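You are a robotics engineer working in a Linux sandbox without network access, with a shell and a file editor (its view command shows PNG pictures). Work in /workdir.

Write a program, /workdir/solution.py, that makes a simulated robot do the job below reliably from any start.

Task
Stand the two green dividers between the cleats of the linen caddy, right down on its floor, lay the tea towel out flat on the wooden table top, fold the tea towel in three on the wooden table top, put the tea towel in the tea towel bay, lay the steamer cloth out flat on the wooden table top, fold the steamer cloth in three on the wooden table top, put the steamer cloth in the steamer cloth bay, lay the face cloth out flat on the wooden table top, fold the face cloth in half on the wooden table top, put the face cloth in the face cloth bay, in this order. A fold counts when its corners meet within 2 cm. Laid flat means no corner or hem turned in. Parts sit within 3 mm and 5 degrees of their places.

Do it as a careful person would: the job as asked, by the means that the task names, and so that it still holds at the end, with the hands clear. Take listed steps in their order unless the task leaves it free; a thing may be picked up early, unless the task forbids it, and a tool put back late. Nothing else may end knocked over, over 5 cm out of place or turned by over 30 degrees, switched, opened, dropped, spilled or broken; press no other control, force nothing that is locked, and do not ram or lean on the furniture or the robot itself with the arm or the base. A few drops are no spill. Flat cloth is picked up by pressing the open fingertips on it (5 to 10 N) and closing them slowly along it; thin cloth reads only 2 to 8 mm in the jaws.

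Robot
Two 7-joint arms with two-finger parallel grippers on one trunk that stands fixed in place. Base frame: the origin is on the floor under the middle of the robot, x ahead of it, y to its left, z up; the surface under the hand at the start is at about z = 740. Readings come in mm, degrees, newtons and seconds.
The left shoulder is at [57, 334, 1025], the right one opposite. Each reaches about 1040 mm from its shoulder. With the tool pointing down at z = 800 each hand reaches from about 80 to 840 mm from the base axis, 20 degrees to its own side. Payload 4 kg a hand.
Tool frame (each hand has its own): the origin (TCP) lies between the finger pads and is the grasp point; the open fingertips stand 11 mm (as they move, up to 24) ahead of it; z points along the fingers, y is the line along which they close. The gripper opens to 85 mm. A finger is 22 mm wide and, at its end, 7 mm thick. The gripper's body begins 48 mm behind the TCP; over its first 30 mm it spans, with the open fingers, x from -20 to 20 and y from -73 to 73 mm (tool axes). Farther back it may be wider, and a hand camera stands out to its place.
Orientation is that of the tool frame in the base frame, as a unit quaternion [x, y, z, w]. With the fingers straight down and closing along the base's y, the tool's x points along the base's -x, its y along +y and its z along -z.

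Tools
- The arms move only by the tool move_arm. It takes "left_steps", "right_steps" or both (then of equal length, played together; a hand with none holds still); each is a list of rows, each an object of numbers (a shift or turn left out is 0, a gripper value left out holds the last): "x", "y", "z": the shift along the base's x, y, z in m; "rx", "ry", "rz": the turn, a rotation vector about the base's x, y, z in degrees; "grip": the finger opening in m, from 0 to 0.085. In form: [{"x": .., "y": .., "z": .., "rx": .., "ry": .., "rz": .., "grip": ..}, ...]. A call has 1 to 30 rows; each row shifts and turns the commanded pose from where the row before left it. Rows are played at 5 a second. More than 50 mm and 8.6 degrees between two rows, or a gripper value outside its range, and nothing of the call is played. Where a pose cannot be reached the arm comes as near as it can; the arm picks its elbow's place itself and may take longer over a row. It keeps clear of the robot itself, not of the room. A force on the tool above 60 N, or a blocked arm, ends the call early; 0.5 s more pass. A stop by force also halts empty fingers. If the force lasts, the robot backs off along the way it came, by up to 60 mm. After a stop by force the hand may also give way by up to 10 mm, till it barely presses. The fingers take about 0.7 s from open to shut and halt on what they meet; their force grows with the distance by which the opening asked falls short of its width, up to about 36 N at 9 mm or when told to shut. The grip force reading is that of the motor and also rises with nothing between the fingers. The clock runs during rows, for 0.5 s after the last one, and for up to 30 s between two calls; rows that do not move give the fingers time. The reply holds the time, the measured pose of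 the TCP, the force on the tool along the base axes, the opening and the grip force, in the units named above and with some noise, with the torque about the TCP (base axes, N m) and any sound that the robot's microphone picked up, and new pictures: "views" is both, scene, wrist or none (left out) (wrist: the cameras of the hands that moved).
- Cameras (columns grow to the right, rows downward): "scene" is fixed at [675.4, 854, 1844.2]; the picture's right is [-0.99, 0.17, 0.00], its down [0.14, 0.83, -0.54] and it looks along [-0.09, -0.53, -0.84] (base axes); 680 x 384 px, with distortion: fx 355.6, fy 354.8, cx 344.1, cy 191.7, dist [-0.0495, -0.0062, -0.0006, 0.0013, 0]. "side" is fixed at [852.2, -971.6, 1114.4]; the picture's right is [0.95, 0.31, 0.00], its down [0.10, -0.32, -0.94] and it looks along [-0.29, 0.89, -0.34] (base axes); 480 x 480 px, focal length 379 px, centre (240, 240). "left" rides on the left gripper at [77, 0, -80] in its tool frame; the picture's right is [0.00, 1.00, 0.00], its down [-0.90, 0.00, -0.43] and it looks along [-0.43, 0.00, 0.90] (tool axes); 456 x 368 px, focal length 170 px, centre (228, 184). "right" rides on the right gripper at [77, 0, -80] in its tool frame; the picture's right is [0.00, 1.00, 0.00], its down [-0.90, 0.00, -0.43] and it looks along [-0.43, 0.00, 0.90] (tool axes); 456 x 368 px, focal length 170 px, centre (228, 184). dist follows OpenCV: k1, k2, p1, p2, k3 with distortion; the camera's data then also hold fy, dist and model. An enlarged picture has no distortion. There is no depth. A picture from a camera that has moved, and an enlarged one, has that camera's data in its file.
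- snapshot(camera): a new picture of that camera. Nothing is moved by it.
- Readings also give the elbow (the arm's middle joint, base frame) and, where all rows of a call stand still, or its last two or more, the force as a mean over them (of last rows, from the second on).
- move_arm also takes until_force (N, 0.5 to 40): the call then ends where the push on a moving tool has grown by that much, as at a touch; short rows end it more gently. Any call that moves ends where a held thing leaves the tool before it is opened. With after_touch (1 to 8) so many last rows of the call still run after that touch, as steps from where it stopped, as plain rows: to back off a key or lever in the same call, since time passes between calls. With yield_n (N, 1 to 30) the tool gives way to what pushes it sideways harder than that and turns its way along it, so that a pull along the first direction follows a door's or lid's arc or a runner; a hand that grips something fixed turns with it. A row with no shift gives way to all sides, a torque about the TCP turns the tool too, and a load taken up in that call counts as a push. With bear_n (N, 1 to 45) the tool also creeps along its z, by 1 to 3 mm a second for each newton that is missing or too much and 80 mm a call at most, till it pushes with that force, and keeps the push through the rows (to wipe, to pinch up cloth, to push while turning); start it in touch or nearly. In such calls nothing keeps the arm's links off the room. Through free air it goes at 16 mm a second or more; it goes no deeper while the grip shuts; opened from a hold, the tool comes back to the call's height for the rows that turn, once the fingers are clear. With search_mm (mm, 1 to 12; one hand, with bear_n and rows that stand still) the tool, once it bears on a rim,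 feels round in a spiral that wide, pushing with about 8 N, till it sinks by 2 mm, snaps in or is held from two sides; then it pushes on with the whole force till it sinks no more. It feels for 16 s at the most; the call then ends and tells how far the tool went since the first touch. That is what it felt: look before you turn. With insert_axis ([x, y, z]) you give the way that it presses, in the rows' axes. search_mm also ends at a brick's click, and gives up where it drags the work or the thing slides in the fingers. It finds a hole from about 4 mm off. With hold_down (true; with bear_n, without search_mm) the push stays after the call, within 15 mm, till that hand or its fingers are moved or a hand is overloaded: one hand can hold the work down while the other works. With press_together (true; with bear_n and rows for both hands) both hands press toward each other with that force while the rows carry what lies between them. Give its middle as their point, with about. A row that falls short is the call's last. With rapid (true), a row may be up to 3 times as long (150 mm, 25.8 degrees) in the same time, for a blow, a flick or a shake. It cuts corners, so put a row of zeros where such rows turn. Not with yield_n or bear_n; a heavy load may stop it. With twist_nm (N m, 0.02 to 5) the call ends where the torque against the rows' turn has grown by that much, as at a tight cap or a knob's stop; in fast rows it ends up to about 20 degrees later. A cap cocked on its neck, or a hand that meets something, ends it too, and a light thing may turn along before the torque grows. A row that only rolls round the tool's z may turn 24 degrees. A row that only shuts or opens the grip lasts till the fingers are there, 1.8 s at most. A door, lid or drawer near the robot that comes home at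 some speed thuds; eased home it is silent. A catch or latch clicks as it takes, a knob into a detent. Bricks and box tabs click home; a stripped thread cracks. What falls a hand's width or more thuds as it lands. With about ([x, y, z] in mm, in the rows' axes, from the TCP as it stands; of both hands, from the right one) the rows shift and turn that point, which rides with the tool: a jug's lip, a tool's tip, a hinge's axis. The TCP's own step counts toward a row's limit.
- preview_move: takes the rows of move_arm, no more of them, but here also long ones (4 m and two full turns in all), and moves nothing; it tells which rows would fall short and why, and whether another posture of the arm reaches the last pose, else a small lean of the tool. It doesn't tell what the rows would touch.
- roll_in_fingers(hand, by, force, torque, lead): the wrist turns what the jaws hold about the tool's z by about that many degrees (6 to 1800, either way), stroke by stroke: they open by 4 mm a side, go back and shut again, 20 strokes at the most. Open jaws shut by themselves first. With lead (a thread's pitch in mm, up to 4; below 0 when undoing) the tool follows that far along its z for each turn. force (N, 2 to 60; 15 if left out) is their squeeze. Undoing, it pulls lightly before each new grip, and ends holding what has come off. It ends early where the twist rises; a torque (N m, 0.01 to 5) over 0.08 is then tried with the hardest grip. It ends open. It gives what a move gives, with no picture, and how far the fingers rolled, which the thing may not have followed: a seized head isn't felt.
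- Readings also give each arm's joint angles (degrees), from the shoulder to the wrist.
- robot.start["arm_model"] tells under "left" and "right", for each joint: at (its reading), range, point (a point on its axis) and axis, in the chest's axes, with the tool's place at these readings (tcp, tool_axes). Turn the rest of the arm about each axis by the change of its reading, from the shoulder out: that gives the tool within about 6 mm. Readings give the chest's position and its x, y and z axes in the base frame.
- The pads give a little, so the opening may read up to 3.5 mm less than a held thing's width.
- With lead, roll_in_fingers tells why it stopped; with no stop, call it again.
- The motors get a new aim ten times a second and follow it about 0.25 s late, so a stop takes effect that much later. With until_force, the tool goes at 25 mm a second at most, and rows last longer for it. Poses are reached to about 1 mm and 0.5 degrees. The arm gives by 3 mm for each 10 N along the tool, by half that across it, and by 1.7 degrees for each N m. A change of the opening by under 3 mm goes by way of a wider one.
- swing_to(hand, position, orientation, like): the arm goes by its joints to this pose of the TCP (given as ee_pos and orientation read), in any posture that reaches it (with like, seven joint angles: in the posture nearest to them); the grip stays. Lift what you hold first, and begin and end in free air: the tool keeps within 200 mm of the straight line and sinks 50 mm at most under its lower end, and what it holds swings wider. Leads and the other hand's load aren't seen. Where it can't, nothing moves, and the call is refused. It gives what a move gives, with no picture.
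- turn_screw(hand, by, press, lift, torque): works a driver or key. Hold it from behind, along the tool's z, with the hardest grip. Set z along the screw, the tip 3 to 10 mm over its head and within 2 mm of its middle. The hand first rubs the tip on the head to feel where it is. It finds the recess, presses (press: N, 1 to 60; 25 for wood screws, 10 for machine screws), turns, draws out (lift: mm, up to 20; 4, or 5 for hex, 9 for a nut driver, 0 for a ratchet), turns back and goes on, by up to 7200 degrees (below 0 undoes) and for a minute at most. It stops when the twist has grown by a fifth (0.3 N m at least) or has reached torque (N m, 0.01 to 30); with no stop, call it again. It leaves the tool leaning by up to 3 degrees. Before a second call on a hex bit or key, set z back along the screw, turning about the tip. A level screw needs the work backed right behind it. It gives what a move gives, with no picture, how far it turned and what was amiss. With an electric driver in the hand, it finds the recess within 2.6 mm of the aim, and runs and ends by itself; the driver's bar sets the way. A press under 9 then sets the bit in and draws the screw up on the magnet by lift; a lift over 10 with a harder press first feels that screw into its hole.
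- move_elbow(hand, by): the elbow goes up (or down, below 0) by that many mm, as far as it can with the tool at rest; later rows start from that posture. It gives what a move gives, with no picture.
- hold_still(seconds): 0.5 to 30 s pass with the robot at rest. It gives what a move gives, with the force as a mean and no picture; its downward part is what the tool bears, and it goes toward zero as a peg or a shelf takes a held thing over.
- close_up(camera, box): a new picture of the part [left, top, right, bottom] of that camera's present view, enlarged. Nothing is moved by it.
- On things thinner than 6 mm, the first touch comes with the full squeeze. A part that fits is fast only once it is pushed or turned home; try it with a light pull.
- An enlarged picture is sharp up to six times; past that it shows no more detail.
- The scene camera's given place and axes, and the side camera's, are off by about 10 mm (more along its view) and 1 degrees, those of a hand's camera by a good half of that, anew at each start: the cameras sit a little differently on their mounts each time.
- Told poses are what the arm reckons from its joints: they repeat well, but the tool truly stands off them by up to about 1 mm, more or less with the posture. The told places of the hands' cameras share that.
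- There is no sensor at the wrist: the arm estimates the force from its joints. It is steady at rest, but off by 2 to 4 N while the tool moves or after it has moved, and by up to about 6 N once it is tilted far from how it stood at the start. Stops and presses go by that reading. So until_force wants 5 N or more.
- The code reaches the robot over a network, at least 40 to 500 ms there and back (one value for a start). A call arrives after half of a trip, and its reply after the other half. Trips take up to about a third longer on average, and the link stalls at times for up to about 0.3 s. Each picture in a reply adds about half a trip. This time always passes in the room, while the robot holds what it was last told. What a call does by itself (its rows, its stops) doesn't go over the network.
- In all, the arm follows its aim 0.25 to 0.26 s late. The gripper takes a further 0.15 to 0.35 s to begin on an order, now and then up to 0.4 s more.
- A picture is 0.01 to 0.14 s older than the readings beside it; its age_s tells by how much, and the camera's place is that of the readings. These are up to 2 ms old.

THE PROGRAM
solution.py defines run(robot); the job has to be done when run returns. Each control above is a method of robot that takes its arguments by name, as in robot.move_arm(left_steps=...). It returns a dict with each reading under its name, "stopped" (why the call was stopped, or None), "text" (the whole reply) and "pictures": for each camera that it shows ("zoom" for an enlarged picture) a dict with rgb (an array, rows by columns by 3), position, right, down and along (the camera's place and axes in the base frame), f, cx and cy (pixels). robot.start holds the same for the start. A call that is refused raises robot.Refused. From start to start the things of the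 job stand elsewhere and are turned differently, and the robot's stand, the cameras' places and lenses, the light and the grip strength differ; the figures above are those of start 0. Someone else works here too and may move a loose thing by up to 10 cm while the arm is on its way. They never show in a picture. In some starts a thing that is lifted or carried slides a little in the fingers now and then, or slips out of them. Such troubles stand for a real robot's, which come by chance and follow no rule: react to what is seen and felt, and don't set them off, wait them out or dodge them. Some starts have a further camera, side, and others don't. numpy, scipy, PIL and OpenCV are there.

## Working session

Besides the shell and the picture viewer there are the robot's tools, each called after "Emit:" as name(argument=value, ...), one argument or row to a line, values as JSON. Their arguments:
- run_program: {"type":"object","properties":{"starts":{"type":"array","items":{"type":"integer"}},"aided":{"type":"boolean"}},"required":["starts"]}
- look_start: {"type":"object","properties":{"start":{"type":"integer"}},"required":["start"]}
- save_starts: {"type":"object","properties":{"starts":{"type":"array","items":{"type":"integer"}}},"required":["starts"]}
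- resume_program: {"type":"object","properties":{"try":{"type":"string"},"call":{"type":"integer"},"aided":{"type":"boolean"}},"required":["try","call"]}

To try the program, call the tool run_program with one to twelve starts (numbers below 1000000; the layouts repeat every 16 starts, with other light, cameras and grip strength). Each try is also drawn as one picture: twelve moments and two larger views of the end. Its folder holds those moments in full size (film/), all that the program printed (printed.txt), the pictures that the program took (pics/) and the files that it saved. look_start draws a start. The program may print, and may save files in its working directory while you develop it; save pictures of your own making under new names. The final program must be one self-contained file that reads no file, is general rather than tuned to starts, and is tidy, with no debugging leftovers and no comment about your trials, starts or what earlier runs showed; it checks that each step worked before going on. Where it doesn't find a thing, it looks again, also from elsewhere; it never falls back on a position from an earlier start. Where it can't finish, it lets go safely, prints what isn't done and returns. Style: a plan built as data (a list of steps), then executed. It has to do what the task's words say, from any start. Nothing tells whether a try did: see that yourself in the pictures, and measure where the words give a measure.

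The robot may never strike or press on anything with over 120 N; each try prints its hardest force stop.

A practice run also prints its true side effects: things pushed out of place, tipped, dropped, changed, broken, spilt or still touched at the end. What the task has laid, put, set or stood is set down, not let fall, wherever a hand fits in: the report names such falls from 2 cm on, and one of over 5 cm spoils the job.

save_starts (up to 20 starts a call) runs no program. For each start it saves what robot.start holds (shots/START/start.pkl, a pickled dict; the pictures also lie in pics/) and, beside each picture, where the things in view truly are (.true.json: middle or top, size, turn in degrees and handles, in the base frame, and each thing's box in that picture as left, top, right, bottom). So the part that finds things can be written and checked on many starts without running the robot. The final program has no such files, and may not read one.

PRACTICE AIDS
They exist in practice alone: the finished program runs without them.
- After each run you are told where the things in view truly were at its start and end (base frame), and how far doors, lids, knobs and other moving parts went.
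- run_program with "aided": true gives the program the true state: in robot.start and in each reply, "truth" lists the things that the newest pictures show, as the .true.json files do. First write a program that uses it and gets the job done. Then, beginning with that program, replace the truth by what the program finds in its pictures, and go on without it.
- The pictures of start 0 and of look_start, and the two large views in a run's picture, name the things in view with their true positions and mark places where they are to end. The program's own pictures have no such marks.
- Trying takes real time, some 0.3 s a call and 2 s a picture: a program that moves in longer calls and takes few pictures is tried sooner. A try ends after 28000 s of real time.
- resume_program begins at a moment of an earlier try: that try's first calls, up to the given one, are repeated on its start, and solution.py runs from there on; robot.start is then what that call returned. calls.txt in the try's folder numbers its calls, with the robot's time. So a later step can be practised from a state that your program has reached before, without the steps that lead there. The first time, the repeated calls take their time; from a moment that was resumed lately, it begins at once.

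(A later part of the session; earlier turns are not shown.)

```bash
cd /workdir; cat dev/p0_head.py dev/p1_arms.py dev/p6_grip.py
```

```text
"""Fit the dividers into the linen caddy, then flatten, fold and stow three cloths."""
import itertools
import math
from collections import Counter, namedtuple
from functools import cached_property

import cv2
import numpy as np
from scipy.ndimage import gaussian_filter1d, minimum_filter1d
from scipy.optimize import least_squares
from scipy.spatial.transform import Rotation

HANDS = ("left", "right")
UP = np.array([0.0, 0.0, 1.0])


class Trouble(Exception):
    """A step did not work out as planned."""


class Undone(Trouble):
    """A cloth is no longer flat or folded, so its steps start over."""


def unit(v):
    v = np.asarray(v, float)
    return v / max(np.linalg.norm(v), 1e-9)


def length(v):
    return float(np.linalg.norm(v))


def across(v):
    """The plane vector v turned a quarter to the left."""
    return np.array([-v[1], v[0]])


def at(xy, z):
    return np.array([xy[0], xy[1], z], float)


def heading(v):
    return math.degrees(math.atan2(v[1], v[0]))


def bearing(degrees):
    return np.array([math.cos(math.radians(degrees)), math.sin(math.radians(degrees))])


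def turned(v, degrees):
    cos, sin = bearing(degrees)
    return cos * v + sin * across(v)


def wrap(degrees, period=360.0):
    return (degrees + period / 2) % period - period / 2


# ---------------------------------------------------------------- arms

Pose = namedtuple("Pose", "pos rot grip", defaults=(None, None, None))

WRIST_TO_TCP = 309.5
UPPER_ARM, FOREARM, ARM_RADIUS = 421.0, 314.5, 60.0
TIP = 24.0
HAND_BALLS = np.array([(0, 20, -2, 20), (0, -20, -2, 20), (0, 34, -55, 32), (0, -34, -55, 32), (0, 0, -120, 50), (82, 0, -85, 30),
                       (60, 0, -185, 36), (-55, 0, -125, 30), (0, 0, -200, 50), (0, 0, -255, 50)], float)


def tool(yaw=0.0, pitch=0.0, roll=0.0):
    """Fingers down, camera on the side that yaw points to; pitch swings the fingertips to that side, roll to the left."""
    return Rotation.from_euler("ZYX", [yaw, -pitch, 180.0 + roll], degrees=True)


def yaw_of(pose):
    return heading(pose.rot.apply([0, -1, 0])) - 90


def tips_of(pose):
    return pose.pos + TIP * pose.rot.apply(UP)


def raised(pose, height, grip=None):
    return Pose(pose.pos + height * UP, pose.rot, grip)


def pivoted(pose, point, axis, degrees):
    """The pose turned about an axis through a point."""
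    turn = Rotation.from_rotvec(degrees * np.asarray(axis), degrees=True)
    return Pose(point + turn.apply(pose.pos - point), turn * pose.rot, pose.grip)


def shifted(pose, shift):
    return pose._replace(pos=pose.pos + shift)


def between(start, end, share):
    turn = (end.rot * start.rot.inv()).as_rotvec()
    return Pose(start.pos + share * (end.pos - start.pos), Rotation.from_rotvec(share * turn) * start.rot)


def balls(pose):
    """Centres of the balls that enclose a hand."""
    return pose.pos + pose.rot.apply(HAND_BALLS[:, :3])


class Arms:
    """Moves both arms through absolute poses and knows what they can reach."""

    def __init__(self, robot):
        self.robot = robot
        self.state = dict(robot.start)
        self.model = robot.start["arm_model"]
        self.chest = np.array(robot.start["chest position"], float)
        self.shoulder = {h: self.chest + self.model[h]["point"][1] for h in HANDS}
        self.aim = {h: self.measured(h) for h in HANDS}
        self.grip = {h: self.opening(h) for h in HANDS}

    def measured(self, hand):
        return Pose(np.array(self.state[hand + "_ee_pos"], float), Rotation.from_quat(self.state[hand + "_orientation"]))

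    def opening(self, hand):
        return self.state[hand + "_opening"]

    def holds(self, hand):
        return self.grip[hand] == 0 and self.opening(hand) > 0.5

    def force(self, hand):
        return np.array(self.state[hand + "_force"], float)

    def azimuth(self, hand, place):
        return heading(place[:2] - self.shoulder[hand][:2])

    def limb(self, hand, pose):
        """The places of the elbow, held up, and of the wrist."""
        span = pose.pos - WRIST_TO_TCP * pose.rot.apply(UP) - self.shoulder[hand]
        along = (UPPER_ARM ** 2 - FOREARM ** 2 + span @ span) / (2 * length(span))
        upward = unit(UP - unit(span)[2] * unit(span))
        elbow = along * unit(span) + math.sqrt(max(UPPER_ARM ** 2 - along ** 2, 0)) * upward
        return self.shoulder[hand] + elbow, self.shoulder[hand] + span

    def slack(self, hand, pose):
        """Room left before the pose is out of reach with the elbow up, in mm or degrees; below 0 if it is."""
        (camera_side, _, fingers), (elbow, wrist) = pose.rot.as_matrix().T, self.limb(hand, pose)
        reach = length(wrist - self.shoulder[hand])
        sideways = at(across(bearing(self.azimuth(hand, wrist))), 0)
        wrist_bend = math.degrees(math.acos(np.clip(unit(wrist - elbow) @ fingers, -1, 1)))
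        twist = math.degrees(math.atan2(camera_side @ sideways, camera_side @ np.cross(fingers, sideways)))
        return min(715 - reach, reach - 265, 108 - wrist_bend, 155 - abs(twist))

    def gap(self, poses):
        """The room between the two arms with their hands in these poses."""
        bodies = []
        for hand, pose in poses.items():
            elbow, wrist = self.limb(hand, pose)
            links = np.r_[np.linspace(wrist, elbow, 6), np.linspace(elbow, self.shoulder[hand], 7)[1:4]]
            bodies.append((np.r_[balls(pose), links], np.r_[HAND_BALLS[:, 3], np.full(len(links), ARM_RADIUS)]))
        (one, radii), (other, other_radii) = bodies
        return float((np.linalg.norm(one[:, None] - other, axis=-1) - radii[:, None] - other_radii).min())

    def path_gap(self, paths):
        """The least room between the arms while both hands run through their poses in step."""
        legs = zip(*map(itertools.pairwise, paths.values()))
        return min(self.gap({hand: between(*ends, share) for hand, ends in zip(paths, leg)}) for leg in legs for share in (1 / 3, 2 / 3, 1))

    def forward(self, hand, joints):
        """Tool pose and Jacobian for joint angles in degrees."""
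        model = self.model[hand]
        rot, shift, axes, points = np.eye(3), np.zeros(3), [], []
        for axis, point, turn in zip(np.array(model["axis"]), np.array(model["point"]), np.radians(joints - model["at"])):
            axes.append(rot @ axis)
            points.append(rot @ point + shift)
            step = Rotation.from_rotvec(unit(axis) * turn).as_matrix()
            rot, shift = rot @ step, shift + rot @ (point - step @ point)
        tcp = rot @ model["tcp"] + shift
        jacobian = np.vstack([np.cross(axes, tcp - points).T / 300, np.transpose(axes)])
        return Pose(tcp + self.chest, Rotation.from_matrix(rot @ np.transpose(model["tool_axes"]))), jacobian

    def posture(self, hand, pose):
        """Joint angles that reach the pose with the elbow straight up."""
        joints = np.array([-heading(pose.pos - self.shoulder[hand]), 25, 0, 85, 0, 60, 0], float)
        if self.model[hand]["axis"][0][2] > 0:
            joints[0] *= -1
        free = [0, 1, 3, 4, 5, 6]
        for _ in range(60):
            now, jacobian = self.forward(hand, joints)
            error = np.r_[(pose.pos - now.pos) / 300, (pose.rot * now.rot.inv()).as_rotvec()]
            if length(error) < 1e-3:
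                break
            j = jacobian[:, free]
            joints[free] += np.clip(np.degrees(j.T @ np.linalg.solve(j @ j.T + 0.003 * np.eye(6), error)), -15, 15)
        return wrap(joints)

    def swing(self, hand, pose):
        """Go to the pose by the joints, ending with the elbow up."""
        self.state.update(self.robot.swing_to(hand=hand, position=pose.pos.tolist(), orientation=pose.rot.as_quat().tolist(),
                                              like=self.posture(hand, pose).tolist()))
        self.aim[hand] = self.measured(hand)

    def rows(self, paths, speed, rapid):
        """Rows that take the hands through their waypoints in step; leaves aim at the ends."""
        shift_limit, turn_limit = (149.0, 25.0) if rapid else (49.5, 8.4)
        rows = {h: [] for h in paths}
        for leg in itertools.zip_longest(*paths.values(), fillvalue=Pose()):
            changes = {}
            for hand, goal in zip(paths, leg):
                start = self.aim[hand]
                end = Pose(start.pos if goal.pos is None else goal.pos, start.rot if goal.rot is None else goal.rot)
                changes[hand] = (end.pos - start.pos, (end.rot * start.rot.inv()).as_rotvec(degrees=True), goal.grip)
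                self.aim[hand] = end
            count = max(1, *(math.ceil(max(length(shift) / min(speed / 5, shift_limit), length(turn) / turn_limit) - 1e-6)
                             for shift, turn, _ in changes.values()))
            for hand, (shift, turn, grip) in changes.items():
                row = dict(zip(("x", "y", "z", "rx", "ry", "rz"), (np.r_[shift / 1000, turn] / count).tolist()))
                if grip is not None:
                    row["grip"], self.grip[hand] = grip / 1000, grip
                rows[hand] += [row] * count
        return rows

    def move(self, paths, speed=250.0, **options):
        """Follow a pose or a list of poses with each hand named; tells whether they all arrived."""
        paths = {h: [p] if isinstance(p, Pose) else list(p) for h, p in paths.items()}
        rapid = speed > 250
        if rapid:
            options["rapid"] = True
        rows = self.rows(paths, speed, rapid)
        for first in range(0, max(map(len, rows.values())), 30):
            reply = self.robot.move_arm(**{h + "_steps": r[first:first + 30] for h, r in rows.items()}, **options)
            self.state.update(reply)
            if reply["stopped"] or "out of reach" in reply["text"]:
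                break
        astray = any(length(self.measured(hand).pos - self.aim[hand].pos) > 20 for hand in paths) and "bear_n" not in options
        self.aim.update({hand: self.measured(hand) for hand in paths})
        return not (reply["stopped"] or "out of reach" in reply["text"] or astray)

    def go(self, paths, speed=250.0):
        """A move that has to arrive."""
        if not self.move(paths, speed):
            raise Trouble("the arm did not get there: %s" % (self.state["stopped"] or "out of reach"))

    def settle(self, hand, pose):
        """Close in on a pose as exactly as the arm allows."""
        for _ in range(3):
            self.go({hand: [pose, Pose()]}, 100)
            if length(self.aim[hand].pos - pose.pos) < 0.7:
                break


# ---------------------------------------------------------------- holding cloth

Hold = namedtuple("Hold", "xy inward floor", defaults=(0.0,))
Bite = namedtuple("Bite", "opening tilt swivel crosswise force", defaults=(False, 9.0))
Station = namedtuple("Station", "xy z turn span", defaults=(0.0, None))


class Touch(namedtuple("Touch", "pose drift")):
    """Shut fingertips on the table; the hand moves by drift for each millimetre that they open."""

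    def opened(self, opening):
        """The pose in which the lower fingertip touches the table at this opening; the fingers swing on links."""
        slope = abs(self.pose.rot.apply([0, 1, 0])[2])
        reach = math.sqrt(57 ** 2 - (opening / 2 - 6) ** 2) - 56.7
        return Pose(self.pose.pos + at(self.drift * opening, (opening / 2 + 7) * slope + reach), self.pose.rot, float(opening))


class Finger:
    """One hand's part in a grip. The outer fingertip comes down on the hold and gathers the cloth toward the inner one."""

    def __init__(self, bench, hand, hold, yaw, bite, middle):
        self.bench, self.hand, self.hold, self.yaw, self.bite = bench, hand, hold, yaw, bite
        way = bearing(yaw if bite.crosswise else yaw + 90)
        self.inward = way * np.sign(way @ hold.inward)
        self.place = hold.xy + bite.opening * self.inward
        self.offset = self.place - middle
        touches = (Touch(pivoted(pose, tips_of(pose), at(across(self.inward), 0), -bite.tilt), -0.5 * self.inward)
                   for pose in bench.stances(hand, at(self.place, bench.z + hold.floor), yaw, level=True))
        self.touch = next((touch for touch in touches if bench.arms.slack(hand, touch.opened(bite.opening)) > 0), None)

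    def fits(self, shape):
        """Whether both fingertips come down on the table, clear of the caddy and of other cloths."""
        if self.touch is None or self.hold.floor > 0:
            return self.touch is not None
        places = self.place + (np.outer((-0.5, 0, 0.5), bearing(self.yaw + 90)) + self.touch.drift) * (self.bite.opening + 4)
        other = (shape.plan.sample(np.isin(shape.plan.classes, (BLUE, PINK, GREY)), places[None])[0] > 0.5) & (shape.depth(places) < -5)
        return not other.any() and all(self.bench.on_table(xy, 24) for xy in places)

    def carrying(self, station):
        offset = self.offset if station.span is None else unit(self.offset) * station.span / 2
        place = (self.hand, at(station.xy + turned(offset, station.turn), self.bench.z + station.z), self.yaw + station.turn)
        return station.z < 10 and self.bench.stance(*place, level=True) or self.bench.stance(*place)

    def strain(self, poses, route):
        """A cost for leaning and twisting the hand; None if the wrist cannot follow the route."""
        if any(pose is None for pose in poses):
            return None
        turns = [0, 0, 0] + [station.turn for station in route]
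        twists = [self.yaw + turn - self.bench.arms.azimuth(self.hand, pose.pos) for turn, pose in zip(turns, poses)]
        leans = [math.degrees(math.acos(min(-pose.rot.apply(UP)[2], 1))) for pose in (poses[2], poses[-1])]
        slope = abs(poses[-1].rot.apply([0, 1, 0])[2])
        return None if np.abs(twists).max() > 150 else 1.5 * leans[0] + 0.6 * leans[1] + 300 * slope + 0.1 * np.abs(twists).max()


def finger_options(bench, shape, hand, hold, bite, middle, route):
    """The ways in which a hand can take a hold and follow a route, as (cost, finger, poses)."""
    options = []
    for swivel, side in itertools.product({0, bite.swivel / 2, -bite.swivel / 2, bite.swivel, -bite.swivel}, (0, 180) if bite.crosswise else (90, -90)):
        azimuth = bench.arms.azimuth(hand, hold.xy)
        finger = Finger(bench, hand, hold, azimuth + wrap(heading(hold.inward) + swivel + side - azimuth), bite, middle)
        if finger.fits(shape) and abs(finger.yaw + route[-1].turn - bench.arms.azimuth(hand, route[-1].xy)) < 170:
            wide = finger.touch.opened(bite.opening)
            poses = [raised(wide, 60), wide, finger.touch.opened(0), *map(finger.carrying, route)]
            strain = finger.strain(poses, route)
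            if strain is not None:
                options.append((strain + 0.8 * abs(swivel), finger, poses))
    return options


def middle_of(holds, bite):
    """The point between the hands once they have shut on these holds."""
    return np.mean([hold.xy + bite.opening * hold.inward for hold in holds], 0)


def choose_grip(bench, shape, holds, bite, routes=None):
    """The easiest way to take these holds and follow one of the (cost, stations) routes; None if there is none."""
    middle = middle_of(holds, bite)
    routes = routes or [(0, [Station(middle, 50)])]
    best, best_cost = None, math.inf
    for (route_cost, route), hands in itertools.product(routes, itertools.permutations(HANDS, len(holds))):
        leftward = (holds[0].xy - holds[-1].xy) * (1 if hands[0] == "left" else -1)
        crossed = any(turned(unit(leftward), turn)[1] < -0.25 for turn in [0] + [station.turn for station in route])
        if crossed or route_cost > best_cost:
            continue
        resting = {hand: [bench.rest(hand)] * (len(route) + 3) for hand in HANDS}
        for choice in itertools.product(*(finger_options(bench, shape, hand, hold, bite, middle, route) for hand, hold in zip(hands, holds))):
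            costs, fingers, paths = zip(*choice)
            if route_cost + sum(costs) < best_cost and bench.arms.path_gap(resting | dict(zip(hands, paths))) > 8:
                best, best_cost = Grip(bench, fingers, route, route_cost + sum(costs)), route_cost + sum(costs)
    return best


class Grip:
    """One or two hands that pinch a cloth and take it along a route."""

    def __init__(self, bench, fingers, route, cost):
        self.bench, self.arms, self.route, self.cost = bench, bench.arms, route, cost
        self.fingers = {finger.hand: finger for finger in fingers}
        self.touches = {finger.hand: finger.touch for finger in fingers}
        self.bite = fingers[0].bite

    def hover(self, opening):
        goals = {hand: self.bench.within_reach(hand, raised(touch.opened(opening), 60, opening)) for hand, touch in self.touches.items()}
        self.bench.travel({hand: self.bench.rest(hand) for hand in HANDS} | goals)

    def stroke(self, openings, height, force, drag=(0.0, 0.0)):
        """Press the fingertips on the cloth, slide them through these openings, then drag the cloth by so much."""
        arms = self.arms
        arms.move({hand: raised(touch.opened(openings[0]), height) for hand, touch in self.touches.items()}, 120)
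        for _ in range(4):
            arms.move({hand: [Pose()] * 5 for hand in self.touches}, bear_n=force)
            if min(arms.force(hand)[2] for hand in self.touches) > 0.6 * force:
                break
        paths = {hand: [Pose(arms.aim[hand].pos + touch.opened(opening).pos - touch.opened(openings[0]).pos + (k / 50, 0, 0), None, opening)
                        for k, opening in enumerate(openings[1:], 1)] for hand, touch in self.touches.items()}
        arms.move({hand: path + [shifted(path[-1], at(drag, 0))] for hand, path in paths.items()}, 50, bear_n=force)

    def take(self, cloth, shape, rise):
        """Pinch the cloth, unless it has been moved; lets go again if a hand comes up empty."""
        self.hover(self.bite.opening)
        if length(shape.centre - self.bench.doubted) > 4 and any(has_moved(self.bench, cloth, shape, hand, rise) for hand in self.fingers):
            self.bench.doubted = shape.centre
            raise Trouble("the %s has been moved" % cloth.name)
        self.stroke([*np.arange(self.bite.opening, 3.9, -5.0), 0.0, 0.0], 2 + 1.5 * cloth.thickness, self.bite.force)
        for _ in range(2):
            slack = [hand for hand in self.fingers if self.arms.holds(hand) and self.arms.state[hand + "_finger_force"] < 20]
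            if slack:
                self.arms.move({hand: [Pose(grip=max(self.arms.opening(hand) + 1.5, 3.5)), Pose(grip=0.0)] for hand in slack})
        self.arms.move({hand: raised(self.arms.aim[hand], 12) for hand in self.fingers}, 60)
        missed = [finger.hold.xy for hand, finger in self.fingers.items() if not self.arms.holds(hand)]
        self.bench.misses = self.bench.misses + missed if missed else []
        if missed:
            self.unpinch(cloth)
            raise Trouble("the fingers missed the %s" % cloth.name)

    def span(self):
        return length(np.subtract(*(tips_of(self.arms.measured(hand)) for hand in self.fingers)))

    def paths(self, stations):
        paths = {hand: [f.carrying(station) for station in stations] for hand, f in self.fingers.items()}
        return None if any(pose is None for path in paths.values() for pose in path) else paths

    def carry(self, stations, speed):
        """Go through the stations; if that fails or a hand loses its hold, put the cloth down on the table."""
        paths = self.paths(stations)
        if not (paths and self.arms.move(paths, speed) and all(map(self.arms.holds, self.fingers))):
            self.put_down()
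            raise Undone("the cloth could not be carried: %s" % (self.arms.state["stopped"] or "it slipped or was out of reach"))

    def stretch(self, station, most):
        """Draw the hands apart till the cloth is taut between them; gives the span that leaves it so."""
        paths = self.paths([station._replace(span=most)])
        if paths and most > self.span() and not self.arms.move(paths, 16, until_force=6):
            return self.span() - 5
        return self.span()

    def put_down(self):
        """Lower whatever is held to the middle of the table, the hands staying as they are to each other."""
        tips = np.mean([tips_of(self.arms.aim[hand]) for hand in self.fingers], 0)
        goal = work_area(self.bench).centre - (60, 0)
        for height in (max(tips[2], self.bench.z + 150), self.bench.z + 12):
            paths = {}
            for hand in self.fingers:
                now = self.arms.aim[hand]
                others = np.mean([tips_of(self.arms.aim[h]) for h in self.fingers], 0)
                place = at(goal + (tips_of(now) - others)[:2], height)
                paths[hand] = self.bench.stance(hand, place, yaw_of(now)) or Pose(place - TIP * now.rot.apply(UP), now.rot)
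            self.arms.move(paths, 200)
        self.let_go()

    def unpinch(self, cloth, turn=0.0, drag=(0.0, 0.0)):
        """Undo the pinch where the hands are now, turned by so much: the fingers open on the table and draw the crease flat."""
        for hand, finger in self.fingers.items():
            now = self.arms.aim[hand]
            self.touches[hand] = Touch(raised(now, self.bench.z + finger.hold.floor - tips_of(now)[2]), -0.5 * turned(finger.inward, turn))
        self.stroke(np.arange(0, self.bite.opening + 12, 6.0), 2 + cloth.thickness, 6, drag)
        self.arms.move({hand: self.bench.within_reach(hand, raised(self.arms.aim[hand], 70)) for hand in self.fingers})

    def let_go(self, way=(0.0, 0.0)):
        """Open the fingers, easing the pinched edge over along this way, and lift the hands clear."""
        now = {hand: self.arms.aim[hand] for hand in self.fingers}
        self.arms.move({hand: [Pose(grip=22.0), shifted(pose, at(way, 1)), shifted(pose, at(way, 70))] for hand, pose in now.items()}, 120)


def work_area(bench):
    """The stretch of table beside the caddy that both hands reach."""
    near, right = max(bench.low[0] + 36, 335.0), bench.caddy.corners()[:, 1].max() + 60
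    return Box(np.array([near + 210, right + 135]), 0.0, (420.0, 270.0))
```

```bash
cd /workdir; cat dev/p5_shape.py dev/p8_plan.py; cat dev/x11.py dev/rs.py dev/r2.py dev/v2.py dev/dbg.py
```

```text
# ---------------------------------------------------------------- seeing cloth

Cloth = namedtuple("Cloth", "name colour length width thickness layers bay bay_width")
TEA_TOWEL = Cloth("tea towel", BLUE, 380.0, 250.0, 2.0, 3, -150.0, 165.0)
STEAMER_CLOTH = Cloth("steamer cloth", GREY, 250.0, 250.0, 2.0, 3, 3.5, 118.0)
FACE_CLOTH = Cloth("face cloth", PINK, 240.0, 240.0, 5.0, 2, 153.5, 158.0)
CLOTHS = (TEA_TOWEL, STEAMER_CLOTH, FACE_CLOTH)

Tip = namedtuple("Tip", "index xy inward angle")


def fabric(plan, cloth):
    """The cells of a plan that show this cloth; the tea towel's white checks are told by the blue beside them."""
    blue = morph(plan.classes == BLUE, cv2.MORPH_OPEN, 1.5 / plan.cell)
    checks = morph(blue, cv2.MORPH_DILATE, 9 / plan.cell) & np.isin(plan.classes, (BLUE, GREY))
    mask = checks if cloth.colour == BLUE else (plan.classes == cloth.colour) & ~checks
    return morph(morph(mask, cv2.MORPH_CLOSE, 1.5 / plan.cell), cv2.MORPH_OPEN, 1 / plan.cell)


class Shape:
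    """The outline of a cloth seen from above, as points a millimetre apart that run counterclockwise."""

    def __init__(self, plan, mask):
        self.plan = plan
        contour = max(cv2.findContours(np.uint8(mask), cv2.RETR_EXTERNAL, cv2.CHAIN_APPROX_NONE)[0], key=len)
        self.mask = cv2.fillPoly(np.zeros(mask.shape, np.uint8), [contour], 1) > 0
        self.area = self.mask.sum() * plan.cell ** 2
        self.centre = plan.places(self.mask).mean(0)
        ring = gaussian_filter1d(plan.xy(contour[:, 0]), 1.0, axis=0, mode="wrap")
        ring = np.vstack([ring, ring[:1]])
        run = np.r_[0, np.cumsum(np.linalg.norm(np.diff(ring, axis=0), axis=1))]
        self.outline = np.transpose([np.interp(np.arange(0, run[-1], 1.0), run, ring[:, k]) for k in (0, 1)])

    def stretch_of(self, first, last):
        return self.outline[np.arange(first, last + 1) % len(self.outline)]

    @cached_property
    def tips(self):
        """The outward bends of the outline."""
        ahead, behind = (np.roll(self.outline, shift, 0) - self.outline for shift in (-14, 14))
        bend = np.degrees(np.arctan2(behind[:, 1] * ahead[:, 0] - behind[:, 0] * ahead[:, 1], (behind * ahead).sum(1))) % 360
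        tips = []
        for k in np.flatnonzero((bend < 150) & (bend == minimum_filter1d(bend, 25, mode="wrap"))):
            sides = [self.stretch_of(k + 5, k + 20), self.stretch_of(k - 20, k - 5)[::-1]]
            ways = [unit(side[8:].mean(0) - side[:8].mean(0)) for side in sides]
            angle = (heading(ways[1]) - heading(ways[0])) % 360
            tips.append(Tip(k, self.outline[k], bearing(heading(ways[0]) + angle / 2), angle))
        return tips

    @cached_property
    def frame(self):
        """The four corners, counterclockwise, at which straight lines along the outline's sides meet."""
        corners = cv2.boxPoints(cv2.minAreaRect(np.float32(self.outline))).astype(float)
        corners = corners[np.argsort([heading(corner - self.centre) for corner in corners])]
        for reach in (25, 8):
            lines = []
            for start, end in zip(corners, np.roll(corners, -1, 0)):
                way = unit(end - start)
                along, aside = ((self.outline - start) @ np.transpose([way, across(way)])).T
                side = self.outline[(np.abs(aside) < reach) & (along > 12) & (along < length(end - start) - 12)]
                line = cv2.fitLine(np.float32(side), cv2.DIST_L1, 0, 0.01, 0.01).ravel() if len(side) > 30 else np.r_[way, start]
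                lines.append(np.r_[across(line[:2]), -across(line[:2]) @ line[2:]])
            meetings = np.cross(np.roll(lines, 1, 0), lines)
            corners = meetings[:, :2] / meetings[:, 2:]
        return corners

    @cached_property
    def sides(self):
        """The length of the frame from each corner to the next."""
        return np.linalg.norm(np.roll(self.frame, -1, 0) - self.frame, axis=1)

    def size_errors(self, long, short):
        """How much longer each side of the frame is than that of a rectangle of this size."""
        return min((self.sides - size for size in ((long, short) * 2, (short, long) * 2)), key=length)

    def nearest_point(self, xy):
        return self.outline[np.argmin(np.linalg.norm(self.outline - xy, axis=1))]

    def depth(self, xy):
        """How far inside the outline each place lies; below 0 outside."""
        inside, outside = (cv2.distanceTransform(np.uint8(mask), cv2.DIST_L2, 5) for mask in (self.mask, ~self.mask))
        cells = np.clip(np.int32(np.round(self.plan.cells(xy))), 0, np.array(self.mask.shape[::-1]) - 1)
        return (inside - outside)[cells[..., 1], cells[..., 0]] * self.plan.cell


def cloth_on_table(bench, plan, cloth):
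    """The largest patch of this cloth in a plan, the caddy left out; None if there is none to speak of."""
    mask = next(blobs(fabric(plan, cloth) & ~plan.inside(bench.caddy.corners(3))), None)
    return Shape(plan, mask) if mask is not None and mask.sum() * plan.cell ** 2 > 4000 else None


def overview(bench, place, height=470.0):
    bench.travel({"left": bench.camera_over("left", place + (45, 0), height), "right": bench.rest("right")})
    return Plan(bench.view("left"), bench.low + 4, bench.high - 4, bench.z, 2.0)


def find_cloth(bench, cloth):
    """Bring the left camera over a cloth and give its shape."""
    lookouts = [bench.caddy.point(p) for p in ((40, 560), (100, 760), (150, 330), (-100, 400))]
    place = bench.places.get(cloth, lookouts[0])
    for _ in range(8):
        shape = cloth_on_table(bench, overview(bench, place), cloth)
        if shape is None and not lookouts:
            break
        if shape is None:
            place = lookouts.pop(0)
            continue
        low, high = np.maximum(shape.outline.min(0) - 45, bench.low + 4), np.minimum(shape.outline.max(0) + 45, bench.high - 4)
        if length((low + high) / 2 - place) < 75:
            view = bench.view("left", np.insert(Box((low + high) / 2, 0.0, high - low).corners(), 2, bench.z, 1))
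            shape = cloth_on_table(bench, Plan(view, low, high, bench.z + cloth.thickness, 0.8), cloth)
            if shape:
                bench.places[cloth] = shape.centre
                return shape
        place = (low + high) / 2
    raise Trouble("the %s is not to be found on the table" % cloth.name)


def bay_of(bench, cloth):
    return Box(bench.caddy.point((cloth.bay, 0)), bench.caddy.angle, (cloth.bay_width, DIVIDER_TOP[0] + 2))


def cloth_in_bay(bench, cloth):
    """Bring the right camera over a cloth's bay and give the shape of what shows of the cloth there, if any."""
    bay = bay_of(bench, cloth)
    bench.travel({"left": bench.rest("left"), "right": bench.camera_over("right", bay.point((0, 35)), 340, bay.angle + 90, 12)})
    frame, z = bay.corners(45), bench.z + CADDY_FLOOR + cloth.layers * cloth.thickness
    plan = Plan(bench.view("right", np.insert(frame, 2, z, 1)), frame.min(0), frame.max(0), z, 0.8)
    mask = max(itertools.islice(blobs(fabric(plan, cloth)), 4), key=lambda mask: (mask & plan.inside(bay.corners())).sum(), default=None)
    return Shape(plan, mask) if mask is not None and mask.sum() * plan.cell ** 2 > 6000 else None


def has_moved(bench, cloth, shape, hand, rise):
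    """Whether the camera of a hand that hovers over a cloth sees it elsewhere; rise is how high the cloth may stand."""
    view = bench.view(hand)
    plan = Plan(view, np.maximum(view.eye[:2] - 190, bench.low + 6), np.minimum(view.eye[:2] + 190, bench.high - 6), shape.plan.z, 2.0)
    wrong = 0
    for mask, sign in ((plan.classes == WOOD, 1), (fabric(plan, cloth) & ~plan.inside(bench.caddy.corners(60)), -1)):
        places = plan.places(mask)
        leeway = 8 + rise * np.linalg.norm(places - view.eye[:2], axis=1) / (view.eye[2] - bench.z - rise)
        wrong += (sign * shape.depth(places) > leeway).sum() * plan.cell ** 2
    return wrong > 500


# ---------------------------------------------------------------- the plan

Step = namedtuple("Step", "words action subject tries")

PLAN = [
    Step("find the table and the caddy", Bench.survey, (), 3),
    Step("stand a divider between the far cleats", seat_divider, ("far",), 8),
    Step("stand a divider between the near cleats", seat_divider, ("near",), 8),
    Step("lay the tea towel out flat", lay_flat, (TEA_TOWEL,), 14),
    Step("fold the tea towel in three", fold, (TEA_TOWEL,), 6),
    Step("put the tea towel in its bay", stow, (TEA_TOWEL,), 6),
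    Step("lay the steamer cloth out flat", lay_flat, (STEAMER_CLOTH,), 14),
    Step("fold the steamer cloth in three", fold, (STEAMER_CLOTH,), 6),
    Step("put the steamer cloth in its bay", stow, (STEAMER_CLOTH,), 6),
    Step("lay the face cloth out flat", lay_flat, (FACE_CLOTH,), 14),
    Step("fold the face cloth in half", fold, (FACE_CLOTH,), 6),
    Step("put the face cloth in its bay", stow, (FACE_CLOTH,), 6),
]


def run(robot):
    bench, failures, index = Bench(robot), Counter(), 0
    while index < len(PLAN) and failures[index] < PLAN[index].tries:
        step = PLAN[index]
        try:
            step.action(bench, *step.subject)
            index += 1
        except (Trouble, robot.Refused) as trouble:
            print("%s: %s" % (step.words, trouble))
            failures[index] += 1
            bench.free_hands()
            if isinstance(trouble, Undone):
                index = [other.subject for other in PLAN].index(step.subject)
    bench.free_hands()
    for step in PLAN[index:]:
        print("not done:", step.words)
def stow_test(b, cloth, edge=2, ease=16, pics=True, press=6):
    robot = b.robot; shots = []
    def note(tag, grip=None):
        for h in HANDS:
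            if grip and pics:
                shots.append(robot.close_up(camera=h, box=[78, 110, 378, 352])['pictures']['zoom']['rgb'])
        robot.snapshot(camera='scene')
        c = np.array(robot.truth[cloth.name][0]['own_corners']).astype(int)
        say(tag, str(c.tolist()).replace(' ', ''), grip and [(np.round(tips_of(b.arms.measured(h))).astype(int).tolist(), b.arms.opening(h)) for h in HANDS] or '')
    shape = find_cloth(b, cloth); note('before')
    crease = np.argmax((shape.frame + np.roll(shape.frame, -1, 0)) @ V(-1, 0))
    grip = stowing_grip(b, cloth, shape, *np.roll(shape.frame, -crease - edge, 0)[:2], shape.sides.min())
    grip.take(cloth, shape, 22); note('pinched', grip)
    grip.carry(grip.route[:4], 150); note('hanging', grip)
    grip.carry(grip.route[4:6], 80); note('half', grip)
    grip.carry(grip.route[6:], 80); note('down', grip)
    way = unit(grip.route[-1].xy - grip.route[-2].xy); now = dict(b.arms.aim)
    b.arms.move({h: [Pose(grip=12.0), Pose(), Pose(), shifted(p, at(ease * way, 3))] for h, p in now.items()}, 60); note('eased', grip)
    if press: b.arms.move({h: [Pose()] * 8 for h in HANDS}, bear_n=press); note('pressed', grip)
    b.arms.move({h: shifted(p, at(ease * way, 70)) for h, p in now.items()}, 120)
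    s = cloth_in_bay(b, cloth); note('end'); say(np.round(s.sides))
    if pics: cv2.imwrite('/tmp/m.png', np.vstack([np.hstack([cv2.resize(i, (300, 242)) for i in shots[k::2]]) for k in (0, 1)])[..., ::-1])
def resumed(robot, run, look):
    k = int(run.split('/')[1])
    class R:
        def __getattr__(s, n): return getattr(robot, n)
    r = R(); st = pickle.load(open('/workdir/shots/%d/start.pkl' % (k % 16), 'rb'))
    r.start = dict({a: st[a] for a in ('arm_model', 'chest position')}, **robot.start)
    spy = Spy(r); b = Bench(spy)
    D = pickle.load(open('/workdir/runs/%s_start%s/looks.pkl' % tuple(run.split('/')), 'rb')); d = D[look]
    b.mount['left'] = [e for e in D if not e['bay']][0]['mount']
    if any(e['bay'] for e in D): b.mount['right'] = [e for e in D if e['bay']][0]['mount']
    (b.low, b.high), b.caddy, b.z = d['table'], Box(*d['caddy']), d['z']
    cloth = [c for c in CLOTHS if c.name == d['name']][0]
    b.places[cloth] = (d['low'] + d['high']) / 2
    return b, cloth
def guarded(f):
    def run(robot):
        try: f(robot)
        except Enough: pass
        except Exception as e: print(traceback.format_exc()); say('FAIL', repr(e)[:200])
    return run

import traceback
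DATA = []; T_END = 1150; STATE = dict(step='', variant=None)
def truth_line(robot, name):
    if name not in robot.truth: return ''
    t = robot.truth[name][0]; c = np.array(t['own_corners'])
    return '%s open %.2f top %d sides %s' % (c.astype(int).tolist(), t['lies_open'], t['top_z'], [round(length(c[k] - c[k - 1])) for k in range(4)])
def record(bench, cloth, s, hand):
    DATA.append(dict(name=cloth.name, pic=s.plan.view.picture, mount=bench.mount[hand], truth=bench.robot.truth.get(cloth.name, [None])[0], low=s.plan.low, high=s.plan.low + np.array(s.mask.shape) * 0.8, z=s.plan.z - cloth.thickness,
                     table=(bench.low, bench.high), caddy=tuple(bench.caddy), lay=bench.last_lay.get(cloth) and tuple(bench.last_lay[cloth]), n=bench.robot.n, acts=[], step=STATE['step'], variant=STATE['variant'], bay=hand == 'right'))
    STATE['variant'] = None
    pickle.dump(DATA, open('looks.pkl', 'wb'))
    print('LOOK', len(DATA) - 1, STATE['step'], cloth.name, 'area %.2f' % (s.area / cloth.length / cloth.width), 'sides', np.round(s.sides), 'fault', round(turned_in(s)[0][0]), truth_line(bench.robot, cloth.name))
class Enough(BaseException): pass
_find = find_cloth
def find_cloth(bench, cloth):
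    if bench.robot.clock > T_END: raise Enough()
    s = _find(bench, cloth); record(bench, cloth, s, 'left'); return s
_inbay = cloth_in_bay
def cloth_in_bay(bench, cloth):
    s = _inbay(bench, cloth)
    if s: record(bench, cloth, s, 'right')
    return s
_stroke = Grip.stroke
_take = Grip.take
def take(self, *a):
    _take(self, *a); print('NOTE grip', [(self.arms.opening(h), round(self.arms.state[h + '_finger_force'])) for h in self.fingers])
Grip.take = take
def stroke(self, openings, height, force, *more):
    kind = 'take' if openings[0] > 0 else 'out' if self.bite.tilt < 0 else 'unpinch'
    print('STROKE', kind, [(h, np.round(f.hold.xy).tolist(), round(f.yaw), round(math.degrees(math.acos(min(1, -self.touches[h].pose.rot.apply(UP)[2]))))) for h, f in self.fingers.items()], 'turn', round(self.route[-1].turn), 'end', np.round(self.route[-1].xy), 'cost', round(self.cost))
    _stroke(self, openings, height, force, *more)
    if kind == 'unpinch': return
    if DATA: DATA[-1]['acts'].append(([(h, f.place, f.inward) for h, f in self.fingers.items()], self.bite.opening, [self.arms.opening(h) for h in self.fingers])); DATA[-1]['bite'] = tuple(self.bite) + (CORNER_DEPTH,); DATA[-1]['op'] = STATE.get('op'); pickle.dump(DATA, open('looks.pkl', 'wb'))
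    print('OPEN', STATE.get('op'), [self.arms.opening(h) for h in self.fingers], STATE.get('pinch', ''))
Grip.stroke = stroke
def tagged(name):
    f = globals()[name]
    def g(*a, **k):
        STATE['op'] = name + ('_over' if k.get('turn_over') else ''); return f(*a, **k)
    g.__name__ = name; globals()[name] = g
for _n in 'hang_by_tip hang_by_hem stroke_out pinch_out take_out'.split(): tagged(_n)
_stretch = Grip.stretch
def stretch(self, station, most):
    a = self.span(); s = _stretch(self, station, most); print('SPAN', round(a), round(s)); return s
Grip.stretch = stretch
K = int(os.getcwd().split('start')[-1]) if 'start' in os.getcwd() else 0
def logged(step):
    def action(bench, *a):
        STATE['step'] = STATE['op'] = step.action.__name__
        try: step.action(bench, *a)
        except Trouble as e: print('TROUBLE', type(e).__name__, round(bench.robot.clock), step.words, e); STATE['trail'] = STATE.get('trail', '') + '!'; raise
        print('DONE', round(bench.robot.clock), step.words); STATE['trail'] = STATE.get('trail', '') + dict(survey='s', seat_divider='d', lay_flat='L', fold='F', stow='P')[step.action.__name__]
    return step._replace(action=action)
PLAN = [logged(s) for s in PLAN]
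_run = run
def run(robot):
    try: _run(Spy(robot))
    except Enough: pass
    except Exception as e:
        print(traceback.format_exc()); say('FAIL', repr(e)[:200])
    say(STATE.get('trail'))
T_END = 1050
_r = K % 3
CLOTHS = CLOTHS[_r:] + CLOTHS[:_r]
PLAN = PLAN[:3] + PLAN[3 + 3 * _r:] + PLAN[3:3 + 3 * _r]

# ---- development helpers
import time, pickle, json
import os, builtins
_LOG = open('log.txt', 'w', buffering=1)
def print(*a, **k): builtins.print(*a, **k, file=_LOG)
def say(*a): builtins.print(*a); print(*a)
class Spy:
    def __init__(s, robot, verbose=True):
        s._r = robot; s.start = robot.start; s.Refused = robot.Refused; s.truth = {}; s.n = 0; s.verbose = verbose; s.t0 = time.time(); s.clock = 0
        s._take(robot.start)
    def _take(s, r):
        seen = {}
        for t in r.get('truth', []) or []: seen.setdefault(t['name'], []).append(t)
        s.truth.update(seen)
        s.clock = r.get('clock', s.clock)
    def __getattr__(s, name):
        f = getattr(s._r, name)
        def call(**kw):
            s.n += 1
            r = f(**kw); s._take(r)
            if s.verbose and 'clock' in r:
                hands = [h for h in HANDS if h + '_steps' in kw or kw.get('hand') == h]
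                o = {k: v for k, v in kw.items() if k in ('until_force', 'bear_n', 'rapid')}
                n = max([len(kw.get(h + '_steps', [])) for h in HANDS])
                print('  #%d t=%.1f real=%.0f %s %d %s' % (s.n, r['clock'], time.time() - s.t0, name, n, o or ''), ' | '.join('%s %s F%s o%.1f/%.0f j%s' % (h[0].upper(), r[h + '_ee_pos'], r[h + '_force'], r[h + '_opening'], r[h + '_finger_force'], np.round(r[h + '_joint angles']).astype(int).tolist()) for h in hands))
                if r['stopped']: print('     STOP', r['stopped'][:110])
                for l in r['text'].split('\n'):
                    if 'reach' in l or 'sound' in l or 'clear' in l or 'heard' in l: print('     !', l[:200])
            return r
        return call
    def corners(s, name, show=True):
        t = s.truth[name][0]
        if show: print('  TRUTH', name, np.array(t['own_corners']).astype(int).tolist(), t['lies_open'], t['top_z'])
        return np.array(t['own_corners'])
    def zoom(s, cam, P, half):
        c = s.start['pictures'].get(cam) if 'pictures' in s.start else None
        if c is None or c.get('rgb') is None:
            if not hasattr(s, '_cams'): s._cams = {}
            if cam not in s._cams: s._cams[cam] = s.snapshot(camera=cam)['pictures'][cam]
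            c = s._cams[cam]
        d = np.array(P) - c['position']; z = d @ c['along']
        u = c['cx'] + c['f'] * (d @ c['right']) / z; v = c['cy'] + c['f'] * (d @ c['down']) / z
        H, W = c['rgb'].shape[:2]; hv = c['f'] * half / z; hu = hv * W / H
        box = [int(max(0, u - hu)), int(max(0, v - hv)), int(min(W, u + hu)), int(min(H, v + hv))]
        return s.close_up(camera=cam, box=box)
def V(*a): return np.array(a, float)
```

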